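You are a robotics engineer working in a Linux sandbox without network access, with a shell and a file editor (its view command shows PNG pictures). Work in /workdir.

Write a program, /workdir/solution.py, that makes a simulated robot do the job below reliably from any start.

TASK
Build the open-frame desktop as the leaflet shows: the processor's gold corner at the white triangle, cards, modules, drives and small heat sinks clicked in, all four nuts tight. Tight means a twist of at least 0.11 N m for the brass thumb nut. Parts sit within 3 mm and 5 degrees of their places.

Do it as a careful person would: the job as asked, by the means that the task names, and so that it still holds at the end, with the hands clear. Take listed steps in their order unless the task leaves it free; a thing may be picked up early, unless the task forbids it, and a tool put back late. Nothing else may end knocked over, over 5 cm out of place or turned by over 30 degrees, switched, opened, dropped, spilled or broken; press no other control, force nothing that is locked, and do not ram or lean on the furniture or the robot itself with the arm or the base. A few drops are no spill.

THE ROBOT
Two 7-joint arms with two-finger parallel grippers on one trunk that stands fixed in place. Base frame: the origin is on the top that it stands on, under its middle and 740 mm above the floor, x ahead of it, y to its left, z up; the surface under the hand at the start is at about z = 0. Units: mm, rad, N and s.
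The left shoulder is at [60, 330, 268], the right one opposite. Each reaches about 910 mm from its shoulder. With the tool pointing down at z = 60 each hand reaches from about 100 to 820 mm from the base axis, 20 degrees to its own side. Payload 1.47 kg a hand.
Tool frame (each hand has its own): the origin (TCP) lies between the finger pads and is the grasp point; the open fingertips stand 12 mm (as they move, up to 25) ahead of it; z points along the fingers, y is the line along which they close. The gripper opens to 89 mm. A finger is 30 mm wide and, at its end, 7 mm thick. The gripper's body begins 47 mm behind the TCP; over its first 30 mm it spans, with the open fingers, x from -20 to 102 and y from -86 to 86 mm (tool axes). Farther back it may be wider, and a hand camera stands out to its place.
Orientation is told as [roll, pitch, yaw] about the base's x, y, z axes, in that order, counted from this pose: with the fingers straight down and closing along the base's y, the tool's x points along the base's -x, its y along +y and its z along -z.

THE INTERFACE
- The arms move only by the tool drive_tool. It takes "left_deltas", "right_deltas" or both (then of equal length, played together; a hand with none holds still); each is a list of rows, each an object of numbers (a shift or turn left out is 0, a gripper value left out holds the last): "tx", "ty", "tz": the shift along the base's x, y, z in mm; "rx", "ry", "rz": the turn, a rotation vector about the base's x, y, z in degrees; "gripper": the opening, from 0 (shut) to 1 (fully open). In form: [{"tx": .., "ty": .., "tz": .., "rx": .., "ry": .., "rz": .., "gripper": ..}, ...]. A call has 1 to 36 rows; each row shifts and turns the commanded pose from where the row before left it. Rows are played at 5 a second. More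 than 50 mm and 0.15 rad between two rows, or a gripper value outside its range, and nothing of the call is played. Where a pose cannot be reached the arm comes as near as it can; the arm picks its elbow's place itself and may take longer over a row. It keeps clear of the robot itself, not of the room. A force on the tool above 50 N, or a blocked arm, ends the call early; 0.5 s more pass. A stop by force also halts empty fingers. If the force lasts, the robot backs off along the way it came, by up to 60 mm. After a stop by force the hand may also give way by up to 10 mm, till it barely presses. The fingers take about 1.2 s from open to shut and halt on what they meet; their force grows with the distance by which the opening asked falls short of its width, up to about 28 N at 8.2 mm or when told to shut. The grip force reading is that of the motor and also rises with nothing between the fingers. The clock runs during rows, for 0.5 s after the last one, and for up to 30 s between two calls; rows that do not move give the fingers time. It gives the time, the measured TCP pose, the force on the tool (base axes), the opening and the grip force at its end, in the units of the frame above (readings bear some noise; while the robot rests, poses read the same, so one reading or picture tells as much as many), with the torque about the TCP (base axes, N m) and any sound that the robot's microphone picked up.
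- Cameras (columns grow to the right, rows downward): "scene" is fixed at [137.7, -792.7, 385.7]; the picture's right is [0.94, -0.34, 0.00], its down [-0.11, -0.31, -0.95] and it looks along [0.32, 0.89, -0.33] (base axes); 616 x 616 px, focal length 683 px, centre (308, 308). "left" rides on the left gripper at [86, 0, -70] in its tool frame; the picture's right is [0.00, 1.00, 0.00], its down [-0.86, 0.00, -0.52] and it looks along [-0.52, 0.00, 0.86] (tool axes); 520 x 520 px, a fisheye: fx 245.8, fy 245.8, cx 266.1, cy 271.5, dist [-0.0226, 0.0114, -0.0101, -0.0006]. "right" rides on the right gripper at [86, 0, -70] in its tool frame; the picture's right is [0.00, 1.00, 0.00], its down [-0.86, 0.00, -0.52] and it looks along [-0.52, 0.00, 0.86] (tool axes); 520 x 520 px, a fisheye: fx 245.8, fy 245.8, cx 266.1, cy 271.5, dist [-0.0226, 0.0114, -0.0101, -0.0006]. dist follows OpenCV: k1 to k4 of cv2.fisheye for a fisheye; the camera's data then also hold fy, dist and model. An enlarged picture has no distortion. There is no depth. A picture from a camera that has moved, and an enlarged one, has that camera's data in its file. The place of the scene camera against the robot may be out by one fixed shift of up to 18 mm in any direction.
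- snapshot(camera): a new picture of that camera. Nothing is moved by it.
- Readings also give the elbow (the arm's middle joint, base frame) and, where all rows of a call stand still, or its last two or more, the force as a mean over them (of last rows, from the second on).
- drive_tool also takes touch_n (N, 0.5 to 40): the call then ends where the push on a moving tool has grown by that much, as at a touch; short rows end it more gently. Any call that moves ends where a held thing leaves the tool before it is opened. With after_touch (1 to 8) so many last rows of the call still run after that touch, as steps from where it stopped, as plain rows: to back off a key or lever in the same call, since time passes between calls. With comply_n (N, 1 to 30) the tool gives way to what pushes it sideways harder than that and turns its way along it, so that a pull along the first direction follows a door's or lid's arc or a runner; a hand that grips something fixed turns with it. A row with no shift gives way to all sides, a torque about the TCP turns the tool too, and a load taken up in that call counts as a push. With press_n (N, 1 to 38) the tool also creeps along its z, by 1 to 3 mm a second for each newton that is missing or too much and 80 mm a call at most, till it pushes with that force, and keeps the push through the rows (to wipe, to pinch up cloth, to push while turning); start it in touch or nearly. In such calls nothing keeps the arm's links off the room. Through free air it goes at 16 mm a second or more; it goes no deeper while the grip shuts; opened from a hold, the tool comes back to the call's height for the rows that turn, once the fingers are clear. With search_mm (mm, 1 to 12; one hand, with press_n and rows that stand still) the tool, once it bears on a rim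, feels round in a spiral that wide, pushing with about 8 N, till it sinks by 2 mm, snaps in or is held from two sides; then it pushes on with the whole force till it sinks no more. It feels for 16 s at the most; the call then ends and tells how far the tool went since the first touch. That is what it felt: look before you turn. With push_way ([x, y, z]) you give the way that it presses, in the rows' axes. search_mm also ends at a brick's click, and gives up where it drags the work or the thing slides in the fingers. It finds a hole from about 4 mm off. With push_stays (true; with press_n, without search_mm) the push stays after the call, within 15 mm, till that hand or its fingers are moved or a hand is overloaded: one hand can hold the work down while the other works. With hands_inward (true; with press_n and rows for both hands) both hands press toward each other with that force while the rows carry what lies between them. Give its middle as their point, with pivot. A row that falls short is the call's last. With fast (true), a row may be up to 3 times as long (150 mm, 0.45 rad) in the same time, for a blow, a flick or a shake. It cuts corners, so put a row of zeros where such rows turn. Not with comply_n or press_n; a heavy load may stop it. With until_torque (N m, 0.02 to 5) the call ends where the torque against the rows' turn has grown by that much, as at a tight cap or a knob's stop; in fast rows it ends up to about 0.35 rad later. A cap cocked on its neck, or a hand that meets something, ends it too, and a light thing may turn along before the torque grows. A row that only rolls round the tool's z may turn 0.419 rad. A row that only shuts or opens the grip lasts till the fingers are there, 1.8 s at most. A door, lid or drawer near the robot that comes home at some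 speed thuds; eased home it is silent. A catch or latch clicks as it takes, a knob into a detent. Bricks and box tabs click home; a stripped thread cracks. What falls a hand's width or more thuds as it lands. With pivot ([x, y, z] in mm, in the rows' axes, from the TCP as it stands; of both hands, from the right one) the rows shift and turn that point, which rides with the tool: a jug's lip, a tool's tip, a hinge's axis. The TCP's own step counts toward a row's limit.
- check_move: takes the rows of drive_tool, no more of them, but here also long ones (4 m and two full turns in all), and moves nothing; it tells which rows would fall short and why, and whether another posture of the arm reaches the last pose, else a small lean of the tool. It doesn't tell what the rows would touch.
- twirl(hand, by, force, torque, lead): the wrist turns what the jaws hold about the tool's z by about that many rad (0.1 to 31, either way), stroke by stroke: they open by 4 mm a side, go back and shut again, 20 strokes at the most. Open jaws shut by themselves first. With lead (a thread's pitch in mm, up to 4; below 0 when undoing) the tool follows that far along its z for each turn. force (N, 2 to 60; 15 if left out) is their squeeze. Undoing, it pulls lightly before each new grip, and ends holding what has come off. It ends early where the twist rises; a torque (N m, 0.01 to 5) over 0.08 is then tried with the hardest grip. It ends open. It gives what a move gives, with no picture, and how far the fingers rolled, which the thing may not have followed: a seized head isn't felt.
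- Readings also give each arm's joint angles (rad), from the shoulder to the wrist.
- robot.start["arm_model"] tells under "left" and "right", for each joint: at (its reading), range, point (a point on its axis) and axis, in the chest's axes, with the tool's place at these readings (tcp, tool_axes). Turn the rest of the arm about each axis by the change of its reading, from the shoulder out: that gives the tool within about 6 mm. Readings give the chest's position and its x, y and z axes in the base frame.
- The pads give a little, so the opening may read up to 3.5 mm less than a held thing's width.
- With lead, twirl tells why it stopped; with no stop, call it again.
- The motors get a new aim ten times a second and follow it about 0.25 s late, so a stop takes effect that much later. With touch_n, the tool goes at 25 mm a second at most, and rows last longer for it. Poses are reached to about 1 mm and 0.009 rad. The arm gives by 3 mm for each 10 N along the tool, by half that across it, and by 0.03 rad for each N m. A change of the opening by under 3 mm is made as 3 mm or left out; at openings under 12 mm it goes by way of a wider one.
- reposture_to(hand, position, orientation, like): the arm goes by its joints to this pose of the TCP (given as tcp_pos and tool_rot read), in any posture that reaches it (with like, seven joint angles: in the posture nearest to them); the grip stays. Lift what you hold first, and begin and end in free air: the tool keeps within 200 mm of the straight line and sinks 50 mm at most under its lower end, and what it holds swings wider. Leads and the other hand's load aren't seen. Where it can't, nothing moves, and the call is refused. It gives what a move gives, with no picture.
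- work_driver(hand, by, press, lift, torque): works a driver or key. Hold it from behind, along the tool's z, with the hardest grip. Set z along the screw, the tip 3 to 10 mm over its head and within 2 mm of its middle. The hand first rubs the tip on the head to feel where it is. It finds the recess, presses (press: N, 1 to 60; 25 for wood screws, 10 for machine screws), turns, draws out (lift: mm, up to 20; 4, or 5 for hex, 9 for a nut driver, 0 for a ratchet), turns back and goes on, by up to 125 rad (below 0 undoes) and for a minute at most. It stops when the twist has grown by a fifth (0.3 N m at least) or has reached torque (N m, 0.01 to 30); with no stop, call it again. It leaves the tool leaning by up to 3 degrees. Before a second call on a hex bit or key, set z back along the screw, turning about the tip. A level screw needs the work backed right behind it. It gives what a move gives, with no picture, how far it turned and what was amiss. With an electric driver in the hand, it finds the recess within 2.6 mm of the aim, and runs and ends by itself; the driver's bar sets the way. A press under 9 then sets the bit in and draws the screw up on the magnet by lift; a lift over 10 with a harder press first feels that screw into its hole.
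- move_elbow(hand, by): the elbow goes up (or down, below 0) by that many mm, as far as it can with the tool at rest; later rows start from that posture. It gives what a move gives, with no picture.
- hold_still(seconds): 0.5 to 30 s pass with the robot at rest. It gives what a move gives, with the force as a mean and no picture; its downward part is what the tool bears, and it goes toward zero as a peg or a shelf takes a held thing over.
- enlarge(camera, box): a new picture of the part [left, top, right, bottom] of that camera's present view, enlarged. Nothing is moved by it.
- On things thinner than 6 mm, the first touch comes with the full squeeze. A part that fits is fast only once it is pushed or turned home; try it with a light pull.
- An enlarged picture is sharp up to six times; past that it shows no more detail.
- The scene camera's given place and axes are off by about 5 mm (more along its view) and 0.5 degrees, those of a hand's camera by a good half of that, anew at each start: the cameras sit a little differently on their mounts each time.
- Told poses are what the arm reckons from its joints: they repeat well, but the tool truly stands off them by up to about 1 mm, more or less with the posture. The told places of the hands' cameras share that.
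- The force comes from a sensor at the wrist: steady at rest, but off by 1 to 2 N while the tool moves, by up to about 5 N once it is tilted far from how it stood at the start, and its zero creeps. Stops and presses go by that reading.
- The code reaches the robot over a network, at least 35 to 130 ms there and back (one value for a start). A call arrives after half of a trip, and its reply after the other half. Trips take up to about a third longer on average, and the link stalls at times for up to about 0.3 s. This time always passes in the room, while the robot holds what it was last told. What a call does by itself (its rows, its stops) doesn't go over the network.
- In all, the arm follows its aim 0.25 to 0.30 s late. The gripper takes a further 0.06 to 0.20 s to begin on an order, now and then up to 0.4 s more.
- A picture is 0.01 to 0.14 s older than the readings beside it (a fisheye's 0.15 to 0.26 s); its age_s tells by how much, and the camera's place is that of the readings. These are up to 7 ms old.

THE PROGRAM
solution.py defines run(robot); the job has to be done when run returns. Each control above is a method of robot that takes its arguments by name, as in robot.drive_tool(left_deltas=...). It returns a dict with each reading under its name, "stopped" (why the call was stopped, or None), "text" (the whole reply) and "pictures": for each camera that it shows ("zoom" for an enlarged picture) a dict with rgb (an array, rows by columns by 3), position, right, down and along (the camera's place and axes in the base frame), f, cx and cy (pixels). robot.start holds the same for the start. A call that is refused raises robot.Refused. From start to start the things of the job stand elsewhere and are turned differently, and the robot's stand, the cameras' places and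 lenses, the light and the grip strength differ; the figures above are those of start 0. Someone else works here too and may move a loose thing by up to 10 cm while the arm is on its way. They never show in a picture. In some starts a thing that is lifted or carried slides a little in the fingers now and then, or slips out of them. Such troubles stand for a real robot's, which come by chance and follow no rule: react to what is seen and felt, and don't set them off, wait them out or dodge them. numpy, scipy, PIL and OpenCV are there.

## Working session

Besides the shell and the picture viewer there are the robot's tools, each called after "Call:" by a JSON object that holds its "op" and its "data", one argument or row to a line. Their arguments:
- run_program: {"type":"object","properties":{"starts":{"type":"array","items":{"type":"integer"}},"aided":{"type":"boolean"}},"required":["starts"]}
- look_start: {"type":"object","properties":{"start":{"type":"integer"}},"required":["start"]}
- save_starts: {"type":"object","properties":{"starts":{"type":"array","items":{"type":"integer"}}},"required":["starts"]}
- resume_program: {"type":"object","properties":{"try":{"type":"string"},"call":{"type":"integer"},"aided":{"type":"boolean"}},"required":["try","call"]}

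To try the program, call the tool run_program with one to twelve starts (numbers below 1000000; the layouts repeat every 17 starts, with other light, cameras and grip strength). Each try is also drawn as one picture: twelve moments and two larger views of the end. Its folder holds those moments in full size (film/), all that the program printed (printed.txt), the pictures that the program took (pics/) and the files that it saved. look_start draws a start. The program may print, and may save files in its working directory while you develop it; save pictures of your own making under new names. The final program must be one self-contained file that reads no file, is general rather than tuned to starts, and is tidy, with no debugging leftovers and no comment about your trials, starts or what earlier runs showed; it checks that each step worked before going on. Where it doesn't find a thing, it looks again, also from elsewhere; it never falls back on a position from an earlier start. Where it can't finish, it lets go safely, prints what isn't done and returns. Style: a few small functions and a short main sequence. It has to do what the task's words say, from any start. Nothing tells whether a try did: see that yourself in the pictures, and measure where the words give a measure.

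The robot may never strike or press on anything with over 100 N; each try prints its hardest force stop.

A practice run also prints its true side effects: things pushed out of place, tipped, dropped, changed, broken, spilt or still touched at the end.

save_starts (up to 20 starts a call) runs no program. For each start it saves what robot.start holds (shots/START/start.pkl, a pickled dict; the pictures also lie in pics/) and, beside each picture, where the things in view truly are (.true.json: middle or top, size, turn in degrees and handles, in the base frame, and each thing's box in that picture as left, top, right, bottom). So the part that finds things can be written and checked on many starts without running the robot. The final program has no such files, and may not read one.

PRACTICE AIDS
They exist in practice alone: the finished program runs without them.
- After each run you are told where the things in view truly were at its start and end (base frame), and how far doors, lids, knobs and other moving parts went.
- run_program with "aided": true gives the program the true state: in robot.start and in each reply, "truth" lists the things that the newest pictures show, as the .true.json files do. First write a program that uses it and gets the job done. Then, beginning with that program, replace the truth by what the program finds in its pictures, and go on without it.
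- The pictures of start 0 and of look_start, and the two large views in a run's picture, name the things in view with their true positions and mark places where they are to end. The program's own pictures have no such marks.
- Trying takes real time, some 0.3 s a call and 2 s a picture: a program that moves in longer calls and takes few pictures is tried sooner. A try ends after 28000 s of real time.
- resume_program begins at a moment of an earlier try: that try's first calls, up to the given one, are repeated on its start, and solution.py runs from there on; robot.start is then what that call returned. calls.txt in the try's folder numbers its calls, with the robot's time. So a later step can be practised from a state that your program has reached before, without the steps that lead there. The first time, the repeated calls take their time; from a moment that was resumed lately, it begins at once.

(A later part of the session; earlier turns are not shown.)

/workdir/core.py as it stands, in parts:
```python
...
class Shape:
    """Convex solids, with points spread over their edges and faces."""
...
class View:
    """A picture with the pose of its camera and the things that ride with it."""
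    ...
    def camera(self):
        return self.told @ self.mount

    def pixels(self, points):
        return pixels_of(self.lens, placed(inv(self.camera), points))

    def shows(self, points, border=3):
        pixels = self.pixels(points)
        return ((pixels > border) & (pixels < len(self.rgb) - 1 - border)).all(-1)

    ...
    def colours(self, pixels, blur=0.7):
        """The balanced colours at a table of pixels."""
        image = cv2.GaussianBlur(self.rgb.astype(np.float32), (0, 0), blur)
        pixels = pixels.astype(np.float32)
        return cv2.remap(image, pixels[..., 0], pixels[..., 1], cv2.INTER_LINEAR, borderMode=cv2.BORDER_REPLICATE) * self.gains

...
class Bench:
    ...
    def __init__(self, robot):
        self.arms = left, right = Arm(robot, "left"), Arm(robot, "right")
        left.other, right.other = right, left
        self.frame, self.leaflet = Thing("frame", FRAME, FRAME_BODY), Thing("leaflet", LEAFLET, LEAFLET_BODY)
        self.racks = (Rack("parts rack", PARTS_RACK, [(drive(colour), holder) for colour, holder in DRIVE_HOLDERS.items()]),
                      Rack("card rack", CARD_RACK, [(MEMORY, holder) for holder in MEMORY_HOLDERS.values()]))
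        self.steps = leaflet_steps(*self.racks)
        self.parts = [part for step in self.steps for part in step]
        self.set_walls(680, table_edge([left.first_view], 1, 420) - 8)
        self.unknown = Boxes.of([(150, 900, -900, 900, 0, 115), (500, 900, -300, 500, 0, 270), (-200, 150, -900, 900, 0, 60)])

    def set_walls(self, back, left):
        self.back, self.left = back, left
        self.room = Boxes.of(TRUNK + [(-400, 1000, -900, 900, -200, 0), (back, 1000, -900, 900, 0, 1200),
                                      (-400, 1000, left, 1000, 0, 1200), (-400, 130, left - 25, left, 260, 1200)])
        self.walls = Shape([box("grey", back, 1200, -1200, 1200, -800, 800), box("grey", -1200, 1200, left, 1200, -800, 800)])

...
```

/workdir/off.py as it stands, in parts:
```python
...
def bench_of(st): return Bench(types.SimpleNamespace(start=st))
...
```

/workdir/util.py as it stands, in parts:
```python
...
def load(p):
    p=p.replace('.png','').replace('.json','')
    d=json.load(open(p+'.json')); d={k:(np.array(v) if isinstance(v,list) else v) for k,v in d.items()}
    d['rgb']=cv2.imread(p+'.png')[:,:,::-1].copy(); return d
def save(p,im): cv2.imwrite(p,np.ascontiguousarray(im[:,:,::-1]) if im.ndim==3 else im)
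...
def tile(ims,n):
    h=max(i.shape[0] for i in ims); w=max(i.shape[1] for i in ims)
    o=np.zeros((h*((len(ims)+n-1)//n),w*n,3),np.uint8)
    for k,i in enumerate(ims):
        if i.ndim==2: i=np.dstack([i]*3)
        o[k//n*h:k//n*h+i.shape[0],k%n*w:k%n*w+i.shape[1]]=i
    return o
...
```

Call:
{"op": "run_program", "data": {
  "starts": [26,27,28,29,30,31,32,33],
  "aided": true
}}

```text
start 26: the program ran to its end; ended at 135 s after 89 calls; force stops 0; side effects: none; picture: runs/017_start26/film.png
truly, at the start (base frame, mm): computer frame middle [329.0, 121.0, 40.0], turned -83.0 degrees; processor middle [430.0, -145.0, 20.0], turned -90.0 degrees; processor cooler middle [114.0, -135.0, 13.0], turned 9.0 degrees; cooler fan middle [239.0, -125.0, 8.0], turned -82.0 degrees; network card middle [386.0, 515.0, 19.0], turned -55.0 degrees; graphics card middle [383.0, 450.0, 44.0], turned -88.0 degrees; memory stick middle [387.0, 402.0, 26.0], turned -87.0 degrees; memory stick middle [389.0, 359.0, 26.0], turned -87.0 degrees; teal disk drive middle [515.0, -277.0, 61.0], turned -90.0 degrees; orange disk drive middle [470.0, -277.0, 61.0], turned -90.0 degrees; purple disk drive middle [425.0, -277.0, 61.0], turned -90.0 degrees; power module middle [589.0, -184.0, 7.0], turned 4.0 degrees; flash module middle [505.0, -155.0, 30.0], turned -90.0 degrees; coin cell middle [504.0, -110.0, 18.0], turned -90.0 degrees; chipset heat sink middle [251.0, -304.0, 7.0], turned -73.0 degrees; regulator heat sink middle [316.0, -333.0, 8.0], turned 78.0 degrees
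truly, at the end (base frame, mm): computer frame middle [329.0, 121.0, 40.0], turned -83.0 degrees; processor middle [430.0, -145.0, 20.0], turned -90.0 degrees; processor cooler middle [114.0, -135.0, 13.0], turned 9.0 degrees; cooler fan middle [239.0, -125.0, 8.0], turned -82.0 degrees; network card middle [386.0, 515.0, 19.0], turned -55.0 degrees; graphics card middle [383.0, 450.0, 44.0], turned -88.0 degrees; memory stick middle [387.0, 402.0, 26.0], turned -87.0 degrees; memory stick middle [389.0, 359.0, 26.0], turned -87.0 degrees; teal disk drive middle [515.0, -277.0, 61.0], turned -90.0 degrees; orange disk drive middle [470.0, -277.0, 61.0], turned -90.0 degrees; purple disk drive middle [425.0, -277.0, 61.0], turned -90.0 degrees; power module middle [589.0, -184.0, 7.0], turned 4.0 degrees; flash module middle [505.0, -155.0, 30.0], turned -90.0 degrees; coin cell middle [504.0, -110.0, 18.0], turned -90.0 degrees; chipset heat sink middle [251.0, -304.0, 7.0], turned -73.0 degrees; regulator heat sink middle [316.0, -333.0, 8.0], turned 78.0 degrees

start 27: the program ran to its end; ended at 142 s after 93 calls; force stops 0; side effects: none; picture: runs/017_start27/film.png
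truly, at the start (base frame, mm): computer frame middle [299.0, 92.0, 40.0], turned -3.0 degrees; processor middle [426.0, -243.0, 20.0], turned -87.0 degrees; processor cooler middle [338.0, -158.0, 13.0], turned -78.0 degrees; cooler fan middle [470.0, -129.0, 8.0], turned -90.0 degrees; network card middle [427.0, 446.0, 44.0], turned -90.0 degrees; graphics card middle [412.0, 399.0, 44.0], turned -90.0 degrees; memory stick middle [413.0, 351.0, 26.0], turned -90.0 degrees; memory stick middle [413.0, 307.0, 26.0], turned -90.0 degrees; teal disk drive middle [518.0, -370.0, 61.0], turned -87.0 degrees; orange disk drive middle [473.0, -373.0, 61.0], turned -87.0 degrees; purple disk drive middle [428.0, -375.0, 61.0], turned -87.0 degrees; power module middle [499.0, -294.0, 29.0], turned -87.0 degrees; flash module middle [501.0, -249.0, 30.0], turned -87.0 degrees; coin cell middle [498.0, -204.0, 18.0], turned -87.0 degrees; chipset heat sink middle [186.0, -388.0, 7.0], turned -4.0 degrees; regulator heat sink middle [309.0, -335.0, 11.0], turned -63.0 degrees
truly, at the end (base frame, mm): computer frame middle [299.0, 92.0, 40.0], turned -3.0 degrees; processor middle [426.0, -243.0, 20.0], turned -87.0 degrees; processor cooler middle [338.0, -158.0, 13.0], turned -78.0 degrees; cooler fan middle [470.0, -129.0, 8.0], turned -90.0 degrees; network card middle [427.0, 446.0, 44.0], turned -90.0 degrees; graphics card middle [412.0, 399.0, 44.0], turned -90.0 degrees; memory stick middle [413.0, 351.0, 26.0], turned -90.0 degrees; memory stick middle [413.0, 307.0, 26.0], turned -90.0 degrees; teal disk drive middle [518.0, -370.0, 61.0], turned -87.0 degrees; orange disk drive middle [473.0, -373.0, 61.0], turned -87.0 degrees; purple disk drive middle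 [428.0, -375.0, 61.0], turned -87.0 degrees; power module middle [499.0, -294.0, 29.0], turned -87.0 degrees; flash module middle [501.0, -249.0, 30.0], turned -87.0 degrees; coin cell middle [498.0, -204.0, 18.0], turned -87.0 degrees; chipset heat sink middle [186.0, -388.0, 7.0], turned -4.0 degrees; regulator heat sink middle [309.0, -335.0, 11.0], turned -63.0 degrees

start 28: the program ran to its end; ended at 139 s after 91 calls; force stops 0; side effects: none; picture: runs/017_start28/film.png
truly, at the start (base frame, mm): computer frame middle [304.0, 192.0, 40.0], turned -87.0 degrees; processor middle [462.0, -116.0, 20.0], turned -111.0 degrees; processor cooler middle [96.0, -193.0, 13.0], turned 101.0 degrees; cooler fan middle [288.0, -96.0, 8.0], turned -54.0 degrees; network card middle [354.0, 571.0, 13.0], turned 22.0 degrees; graphics card middle [261.0, 520.0, 44.0], turned -95.0 degrees; memory stick middle [258.0, 472.0, 26.0], turned -95.0 degrees; memory stick middle [254.0, 429.0, 26.0], turned -95.0 degrees; teal disk drive middle [495.0, -270.0, 61.0], turned -111.0 degrees; orange disk drive middle [453.0, -254.0, 61.0], turned -111.0 degrees; purple disk drive middle [411.0, -238.0, 61.0], turned -111.0 degrees; power module middle [508.0, -192.0, 29.0], turned -111.0 degrees; flash module middle [529.0, -152.0, 30.0], turned -111.0 degrees; coin cell middle [544.0, -110.0, 18.0], turned -111.0 degrees; chipset heat sink middle [136.0, -268.0, 7.0], turned -62.0 degrees; regulator heat sink middle [323.0, -267.0, 11.0], turned -71.0 degrees
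truly, at the end (base frame, mm): computer frame middle [304.0, 192.0, 40.0], turned -87.0 degrees; processor middle [462.0, -116.0, 20.0], turned -111.0 degrees; processor cooler middle [96.0, -193.0, 13.0], turned 101.0 degrees; cooler fan middle [288.0, -96.0, 8.0], turned -54.0 degrees; network card middle [354.0, 571.0, 13.0], turned 22.0 degrees; graphics card middle [261.0, 520.0, 44.0], turned -95.0 degrees; memory stick middle [258.0, 472.0, 26.0], turned -95.0 degrees; memory stick middle [254.0, 429.0, 26.0], turned -95.0 degrees; teal disk drive middle [495.0, -270.0, 61.0], turned -111.0 degrees; orange disk drive middle [453.0, -254.0, 61.0], turned -111.0 degrees; purple disk drive middle [411.0, -238.0, 61.0], turned -111.0 degrees; power module middle [508.0, -192.0, 29.0], turned -111.0 degrees; flash module middle [529.0, -152.0, 30.0], turned -111.0 degrees; coin cell middle [544.0, -110.0, 18.0], turned -111.0 degrees; chipset heat sink middle [136.0, -268.0, 7.0], turned -62.0 degrees; regulator heat sink middle [323.0, -267.0, 11.0], turned -71.0 degrees

start 29: the program ran to its end; ended at 142 s after 90 calls; force stops 0; side effects: none; picture: runs/017_start29/film.png
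truly, at the start (base frame, mm): computer frame middle [292.0, 115.0, 40.0], turned 10.0 degrees; processor middle [437.0, -163.0, 20.0], turned -94.0 degrees; processor cooler middle [598.0, -244.0, 13.0], turned 3.0 degrees; cooler fan middle [292.0, -227.0, 8.0], turned 85.0 degrees; network card middle [527.0, 490.0, 8.0], turned -73.0 degrees; graphics card middle [252.0, 418.0, 44.0], turned -97.0 degrees; memory stick middle [248.0, 371.0, 26.0], turned -97.0 degrees; memory stick middle [243.0, 327.0, 26.0], turned -97.0 degrees; teal disk drive middle [513.0, -300.0, 61.0], turned -94.0 degrees; orange disk drive middle [468.0, -298.0, 61.0], turned -94.0 degrees; purple disk drive middle [423.0, -295.0, 61.0], turned -94.0 degrees; power module middle [503.0, -223.0, 29.0], turned -94.0 degrees; flash module middle [511.0, -178.0, 30.0], turned -94.0 degrees; coin cell middle [513.0, -133.0, 18.0], turned -94.0 degrees; chipset heat sink middle [146.0, -277.0, 7.0], turned -148.0 degrees; regulator heat sink middle [364.0, -256.0, 11.0], turned -74.0 degrees
truly, at the end (base frame, mm): computer frame middle [292.0, 115.0, 40.0], turned 10.0 degrees; processor middle [437.0, -163.0, 20.0], turned -94.0 degrees; processor cooler middle [598.0, -244.0, 13.0], turned 3.0 degrees; cooler fan middle [292.0, -227.0, 8.0], turned 85.0 degrees; network card middle [527.0, 490.0, 8.0], turned -73.0 degrees; graphics card middle [252.0, 418.0, 44.0], turned -97.0 degrees; memory stick middle [248.0, 371.0, 26.0], turned -97.0 degrees; memory stick middle [243.0, 327.0, 26.0], turned -97.0 degrees; teal disk drive middle [513.0, -300.0, 61.0], turned -94.0 degrees; orange disk drive middle [468.0, -298.0, 61.0], turned -94.0 degrees; purple disk drive middle [423.0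, -295.0, 61.0], turned -94.0 degrees; power module middle [503.0, -223.0, 29.0], turned -94.0 degrees; flash module middle [511.0, -178.0, 30.0], turned -94.0 degrees; coin cell middle [513.0, -133.0, 18.0], turned -94.0 degrees; chipset heat sink middle [146.0, -277.0, 7.0], turned -148.0 degrees; regulator heat sink middle [364.0, -256.0, 11.0], turned -74.0 degrees

start 30: the program ran to its end; ended at 135 s after 88 calls; force stops 0; side effects: none; picture: runs/017_start30/film.png
truly, at the start (base frame, mm): computer frame middle [310.0, 138.0, 40.0], turned 86.0 degrees; processor middle [451.0, -178.0, 20.0], turned -78.0 degrees; processor cooler middle [176.0, -115.0, 13.0], turned 41.0 degrees; cooler fan middle [330.0, -200.0, 8.0], turned -96.0 degrees; network card middle [394.0, 555.0, 11.0], turned 90.0 degrees; graphics card middle [344.0, 457.0, 44.0], turned -90.0 degrees; memory stick middle [345.0, 409.0, 26.0], turned -90.0 degrees; memory stick middle [345.0, 365.0, 26.0], turned -90.0 degrees; teal disk drive middle [561.0, -290.0, 61.0], turned -78.0 degrees; orange disk drive middle [517.0, -299.0, 61.0], turned -78.0 degrees; purple disk drive middle [473.0, -308.0, 61.0], turned -78.0 degrees; power module middle [579.0, -197.0, 9.0], turned 12.0 degrees; flash module middle [526.0, -173.0, 30.0], turned -78.0 degrees; coin cell middle [516.0, -129.0, 18.0], turned -78.0 degrees; chipset heat sink middle [151.0, -294.0, 7.0], turned -36.0 degrees; regulator heat sink middle [216.0, -319.0, 8.0], turned 96.0 degrees
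truly, at the end (base frame, mm): computer frame middle [310.0, 138.0, 40.0], turned 86.0 degrees; processor middle [451.0, -178.0, 20.0], turned -78.0 degrees; processor cooler middle [176.0, -115.0, 13.0], turned 41.0 degrees; cooler fan middle [330.0, -200.0, 8.0], turned -96.0 degrees; network card middle [394.0, 555.0, 11.0], turned 90.0 degrees; graphics card middle [344.0, 457.0, 44.0], turned -90.0 degrees; memory stick middle [345.0, 409.0, 26.0], turned -90.0 degrees; memory stick middle [345.0, 365.0, 26.0], turned -90.0 degrees; teal disk drive middle [561.0, -290.0, 61.0], turned -78.0 degrees; orange disk drive middle [517.0, -299.0, 61.0], turned -78.0 degrees; purple disk drive middle [473.0, -308.0, 61.0], turned -78.0 degrees; power module middle [579.0, -197.0, 9.0], turned 12.0 degrees; flash module middle [526.0, -173.0, 30.0], turned -78.0 degrees; coin cell middle [516.0, -129.0, 18.0], turned -78.0 degrees; chipset heat sink middle [151.0, -294.0, 7.0], turned -36.0 degrees; regulator heat sink middle [216.0, -319.0, 8.0], turned 96.0 degrees

start 31: the program ran to its end; ended at 140 s after 91 calls; force stops 0; side effects: none; picture: runs/017_start31/film.png
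truly, at the start (base frame, mm): computer frame middle [338.0, 96.0, 40.0], turned -91.0 degrees; processor middle [380.0, -195.0, 20.0], turned -90.0 degrees; processor cooler middle [107.0, 20.0, 13.0], turned -168.0 degrees; cooler fan middle [157.0, -201.0, 8.0], turned -57.0 degrees; network card middle [367.0, 457.0, 12.0], turned 1.0 degrees; graphics card middle [274.0, 408.0, 44.0], turned -89.0 degrees; memory stick middle [277.0, 361.0, 26.0], turned -89.0 degrees; memory stick middle [278.0, 317.0, 26.0], turned -89.0 degrees; teal disk drive middle [465.0, -327.0, 61.0], turned -90.0 degrees; orange disk drive middle [420.0, -327.0, 61.0], turned -90.0 degrees; purple disk drive middle [375.0, -327.0, 61.0], turned -90.0 degrees; power module middle [540.0, -201.0, 7.0], turned 141.0 degrees; flash module middle [455.0, -205.0, 30.0], turned -90.0 degrees; coin cell middle [454.0, -160.0, 18.0], turned -90.0 degrees; chipset heat sink middle [191.0, -323.0, 7.0], turned -119.0 degrees; regulator heat sink middle [287.0, -362.0, 8.0], turned -59.0 degrees
truly, at the end (base frame, mm): computer frame middle [338.0, 96.0, 40.0], turned -91.0 degrees; processor middle [380.0, -195.0, 20.0], turned -90.0 degrees; processor cooler middle [107.0, 20.0, 13.0], turned -168.0 degrees; cooler fan middle [157.0, -201.0, 8.0], turned -57.0 degrees; network card middle [367.0, 457.0, 12.0], turned 1.0 degrees; graphics card middle [274.0, 408.0, 44.0], turned -89.0 degrees; memory stick middle [277.0, 361.0, 26.0], turned -89.0 degrees; memory stick middle [278.0, 317.0, 26.0], turned -89.0 degrees; teal disk drive middle [465.0, -327.0, 61.0], turned -90.0 degrees; orange disk drive middle [420.0, -327.0, 61.0], turned -90.0 degrees; purple disk drive middle [375.0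, -327.0, 61.0], turned -90.0 degrees; power module middle [540.0, -201.0, 7.0], turned 141.0 degrees; flash module middle [455.0, -205.0, 30.0], turned -90.0 degrees; coin cell middle [454.0, -160.0, 18.0], turned -90.0 degrees; chipset heat sink middle [191.0, -323.0, 7.0], turned -119.0 degrees; regulator heat sink middle [287.0, -362.0, 8.0], turned -59.0 degrees

start 32: the program ran to its end; ended at 138 s after 89 calls; force stops 0; side effects: none; picture: runs/017_start32/film.png
truly, at the start (base frame, mm): computer frame middle [370.0, 135.0, 40.0], turned -88.0 degrees; processor middle [483.0, -163.0, 20.0], turned -95.0 degrees; processor cooler middle [317.0, -106.0, 13.0], turned 41.0 degrees; cooler fan middle [171.0, -306.0, 8.0], turned -108.0 degrees; network card middle [398.0, 512.0, 40.0], turned 178.0 degrees; graphics card middle [463.0, 465.0, 11.0], turned -5.0 degrees; memory stick middle [337.0, 413.0, 26.0], turned -95.0 degrees; memory stick middle [333.0, 369.0, 26.0], turned -95.0 degrees; teal disk drive middle [556.0, -302.0, 61.0], turned -95.0 degrees; orange disk drive middle [511.0, -298.0, 61.0], turned -95.0 degrees; purple disk drive middle [466.0, -294.0, 61.0], turned -95.0 degrees; power module middle [548.0, -224.0, 29.0], turned -95.0 degrees; flash module middle [557.0, -180.0, 30.0], turned -95.0 degrees; coin cell middle [560.0, -135.0, 18.0], turned -95.0 degrees; chipset heat sink middle [277.0, -308.0, 7.0], turned 75.0 degrees; regulator heat sink middle [354.0, -294.0, 8.0], turned -61.0 degrees
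truly, at the end (base frame, mm): computer frame middle [370.0, 135.0, 40.0], turned -88.0 degrees; processor middle [483.0, -163.0, 20.0], turned -95.0 degrees; processor cooler middle [317.0, -106.0, 13.0], turned 41.0 degrees; cooler fan middle [171.0, -306.0, 8.0], turned -108.0 degrees; network card middle [398.0, 512.0, 40.0], turned 178.0 degrees; graphics card middle [463.0, 465.0, 11.0], turned -5.0 degrees; memory stick middle [337.0, 413.0, 26.0], turned -95.0 degrees; memory stick middle [333.0, 369.0, 26.0], turned -95.0 degrees; teal disk drive middle [556.0, -302.0, 61.0], turned -95.0 degrees; orange disk drive middle [511.0, -298.0, 61.0], turned -95.0 degrees; purple disk drive middle [466.0, -294.0, 61.0], turned -95.0 degrees; power module middle [548.0, -224.0, 29.0], turned -95.0 degrees; flash module middle [557.0, -180.0, 30.0], turned -95.0 degrees; coin cell middle [560.0, -135.0, 18.0], turned -95.0 degrees; chipset heat sink middle [277.0, -308.0, 7.0], turned 75.0 degrees; regulator heat sink middle [354.0, -294.0, 8.0], turned -61.0 degrees

start 33: the program ran to its end; ended at 144 s after 91 calls; force stops 0; side effects: none; picture: runs/017_start33/film.png
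truly, at the start (base frame, mm): computer frame middle [386.0, 144.0, 40.0], turned -90.0 degrees; processor middle [445.0, -160.0, 20.0], turned -92.0 degrees; processor cooler middle [313.0, -99.0, 13.0], turned 176.0 degrees; cooler fan middle [317.0, -205.0, 8.0], turned -65.0 degrees; network card middle [362.0, 547.0, 8.0], turned -57.0 degrees; graphics card middle [526.0, 479.0, 8.0], turned -117.0 degrees; memory stick middle [345.0, 409.0, 26.0], turned -90.0 degrees; memory stick middle [345.0, 365.0, 26.0], turned -90.0 degrees; teal disk drive middle [525.0, -295.0, 61.0], turned -92.0 degrees; orange disk drive middle [480.0, -293.0, 61.0], turned -92.0 degrees; purple disk drive middle [435.0, -292.0, 61.0], turned -92.0 degrees; power module middle [513.0, -218.0, 29.0], turned -92.0 degrees; flash module middle [519.0, -173.0, 30.0], turned -92.0 degrees; coin cell middle [520.0, -128.0, 18.0], turned -92.0 degrees; chipset heat sink middle [213.0, -175.0, 7.0], turned -137.0 degrees; regulator heat sink middle [271.0, -341.0, 8.0], turned 124.0 degrees
truly, at the end (base frame, mm): computer frame middle [386.0, 144.0, 40.0], turned -90.0 degrees; processor middle [445.0, -160.0, 20.0], turned -92.0 degrees; processor cooler middle [313.0, -99.0, 13.0], turned 176.0 degrees; cooler fan middle [317.0, -205.0, 8.0], turned -65.0 degrees; network card middle [362.0, 547.0, 8.0], turned -57.0 degrees; graphics card middle [526.0, 479.0, 8.0], turned -117.0 degrees; memory stick middle [345.0, 409.0, 26.0], turned -90.0 degrees; memory stick middle [345.0, 365.0, 26.0], turned -90.0 degrees; teal disk drive middle [525.0, -295.0, 61.0], turned -92.0 degrees; orange disk drive middle [480.0, -293.0, 61.0], turned -92.0 degrees; purple disk drive middle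 [435.0, -292.0, 61.0], turned -92.0 degrees; power module middle [513.0, -218.0, 29.0], turned -92.0 degrees; flash module middle [519.0, -173.0, 30.0], turned -92.0 degrees; coin cell middle [520.0, -128.0, 18.0], turned -92.0 degrees; chipset heat sink middle [213.0, -175.0, 7.0], turned -137.0 degrees; regulator heat sink middle [271.0, -341.0, 8.0], turned 124.0 degrees
```

```bash
cd /workdir && export OMP_NUM_THREADS=1 OPENBLAS_NUM_THREADS=1 && cat >> off.py <<'E'
_sh={}
def shp(sol):
    k=pickle.dumps([r.round(2).tolist() for c,r in sol[:3]]+[len(sol)])
    if k not in _sh: _sh[k]=Shape(sol)
    return _sh[k]
def unpack(d):
    v=View.__new__(View); v.rgb=cv2.imdecode(d['jpg'],1); v.lens=d['lens']; v.told=d['told']; v.mount=d['mount']; v.gains=d['gains']; v.riders=[(shp(s),p) for s,p in d['riders']]; return v
def surveyed(s,racks=True):
    run=glob.glob(f'/workdir/runs/01[67]_start{s%17+17}')[0]
    b=bench_of(pickle.load(open(f'{run}/start.pkl','rb'))); st=pickle.load(open(f'{run}/state_survey.pkl','rb')); b.set_walls(*st['walls'])
    for a,(m,g,_,_) in zip(b.arms,st['arms']): a.mount[:]=m
    for t,(n,l,k,d) in zip([b.frame,b.leaflet,*(b.racks if racks else [])],st['things']): t.local=l
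    return b,[unpack(d) for d in pickle.load(open(f'{run}/views.pkl','rb'))]
def mosaic(V,x0=-50,x1=720,y0=-520,y1=740,s=1.,z=0):
    U,W=np.meshgrid(np.arange(y1,y0,-1/s),np.arange(x1,x0,-1/s)); P=np.stack([W,U,0*U+z],-1); best=np.full(U.shape,1e9); out=np.zeros(U.shape+(3,))
    for v in V:
        px=v.pixels(P); c=np.linalg.norm((P-v.camera[:3,3])[...,:2],axis=-1)+1e6*~v.shows(P)+3e5*(px[...,1]>v.lens['cy']+.42*v.lens['f']); m=(c<best)&(c<1e6); out[m]=v.colours(px)[m]; best[m]=c[m]
    return out.clip(0,255).astype(np.uint8)
E
for s in $(seq 17 33); do f=$(ls runs/01[67]_start$s/dev.txt); echo -n "$s "; grep -E "^(search|calibrate|SWEEP|walls|locate)|REFUSED" $f | sed -E 's/search (frame|leaflet|parts rack|card rack) (r[0-9]+) (q[0-9.]+).*/\1:\3/; s/calibrate (l|r)[a-z]* (q[0-9.]+).*/c\1\2/; s/parts rack/P/; s/card rack/C/; s/leaflet/L/; s/frame/F/; s/(walls [0-9]+)[.0-9]* ([0-9]+).*/\1 \2/' | tr '\n' ' '; echo; done
python3 - <<'E'
from off import *
ims=[]
for s in (6,9,15,12):
    b,V=surveyed(s); ims.append(gam(mosaic(V[:15],s=.62),.8))
save('v/a.png',tile(ims,2)); print([round(v.lens['f']) for v in V],[v.rgb.shape for v in V[:2]])
E
```

```text
17 F:q0.34 clq0.41 crq0.43 L:q0.66 SWEEP 15 L:q0.60 P:q0.44 P:q0.44 C:q0.31 C:q0.26 walls 738 595 
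18 F:q0.23 clq0.39 crq0.35 L:q0.55 SWEEP 15 L:q0.42 P:q0.33 P:q0.36 C:q0.41 C:q0.40 walls 737 694 
19 F:q0.21 clq0.39 crq0.42 L:q0.44 SWEEP 15 L:q0.77 P:q0.40 P:q0.37 C:q0.33 C:q0.31 walls 708 595 
20 F:q0.28 clq0.41 crq0.39 L:q0.52 SWEEP 15 L:q0.59 P:q0.38 P:q0.34 C:q0.29 C:q0.27 walls 713 545 
21 F:q0.20 clq0.40 crq0.38 L:q0.54 SWEEP 15 L:q0.62 P:q0.39 P:q0.39 C:q0.42 C:q0.41 walls 737 596 
22 F:q0.22 clq0.38 crq0.37 L:q0.60 SWEEP 15 L:q0.46 P:q0.20 P:q0.42 C:q0.26 C:q0.26 walls 720 694 
23 F:q0.30 clq0.37 crq0.42 L:q0.65 SWEEP 15 L:q0.51 P:q0.41 P:q0.42 C:q0.30 C:q0.24 walls 714 595 
24 F:q0.32 clq0.40 crq0.39 L:q0.57 SWEEP 15 L:q0.54 P:q0.38 P:q0.44 C:q0.41 C:q0.38 walls 689 595 
25 F:q0.21 clq0.42 crq0.36 L:q0.50 SWEEP 15 L:q0.38 P:q0.44 P:q0.39 C:q0.31 C:q0.30 walls 711 695 
26 F:q0.23 clq0.44 crq0.39 L:q0.38 SWEEP 15 L:q0.64 P:q0.42 P:q0.43 C:q0.25 C:q0.22 walls 736 595 
27 F:q0.14 clq0.39 crq0.38 L:q0.42 SWEEP 15 L:q0.66 P:q0.43 P:q0.41 C:q0.30 C:q0.25 walls 717 544 
28 F:q0.21 clq0.37 crq0.35 L:q0.51 SWEEP 15 L:q0.52 P:q0.41 P:q0.40 C:q0.30 C:q0.24 walls 689 645 
29 F:q0.18 clq0.33 crq0.38 L:q0.40 SWEEP 15 L:q0.60 P:q0.36 P:q0.39 C:q0.31 C:q0.27 walls 737 595 
30 F:q0.34 clq0.41 crq0.39 L:q0.55 SWEEP 15 L:q0.66 P:q0.37 P:q0.41 C:q0.30 C:q0.27 walls 721 596 
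31 F:q0.23 clq0.38 crq0.38 L:q0.49 SWEEP 15 L:q0.54 P:q0.37 P:q0.35 C:q0.27 C:q0.26 walls 686 545 
32 F:q0.26 clq0.44 crq0.38 L:q0.48 SWEEP 15 L:q0.54 P:q0.34 P:q0.38 C:q0.41 C:q0.40 walls 740 596 
33 F:q0.27 clq0.34 crq0.38 L:q0.61 SWEEP 15 L:q0.60 P:q0.38 P:q0.38 C:q0.38 C:q0.36 walls 715 596 
[473, 472, 470, 487, 498, 468, 503, 505, 503, 501, 486, 462, 475, 480, 500, 367, 393, 376, 470] [(520, 520, 3), (520, 520, 3)]
```

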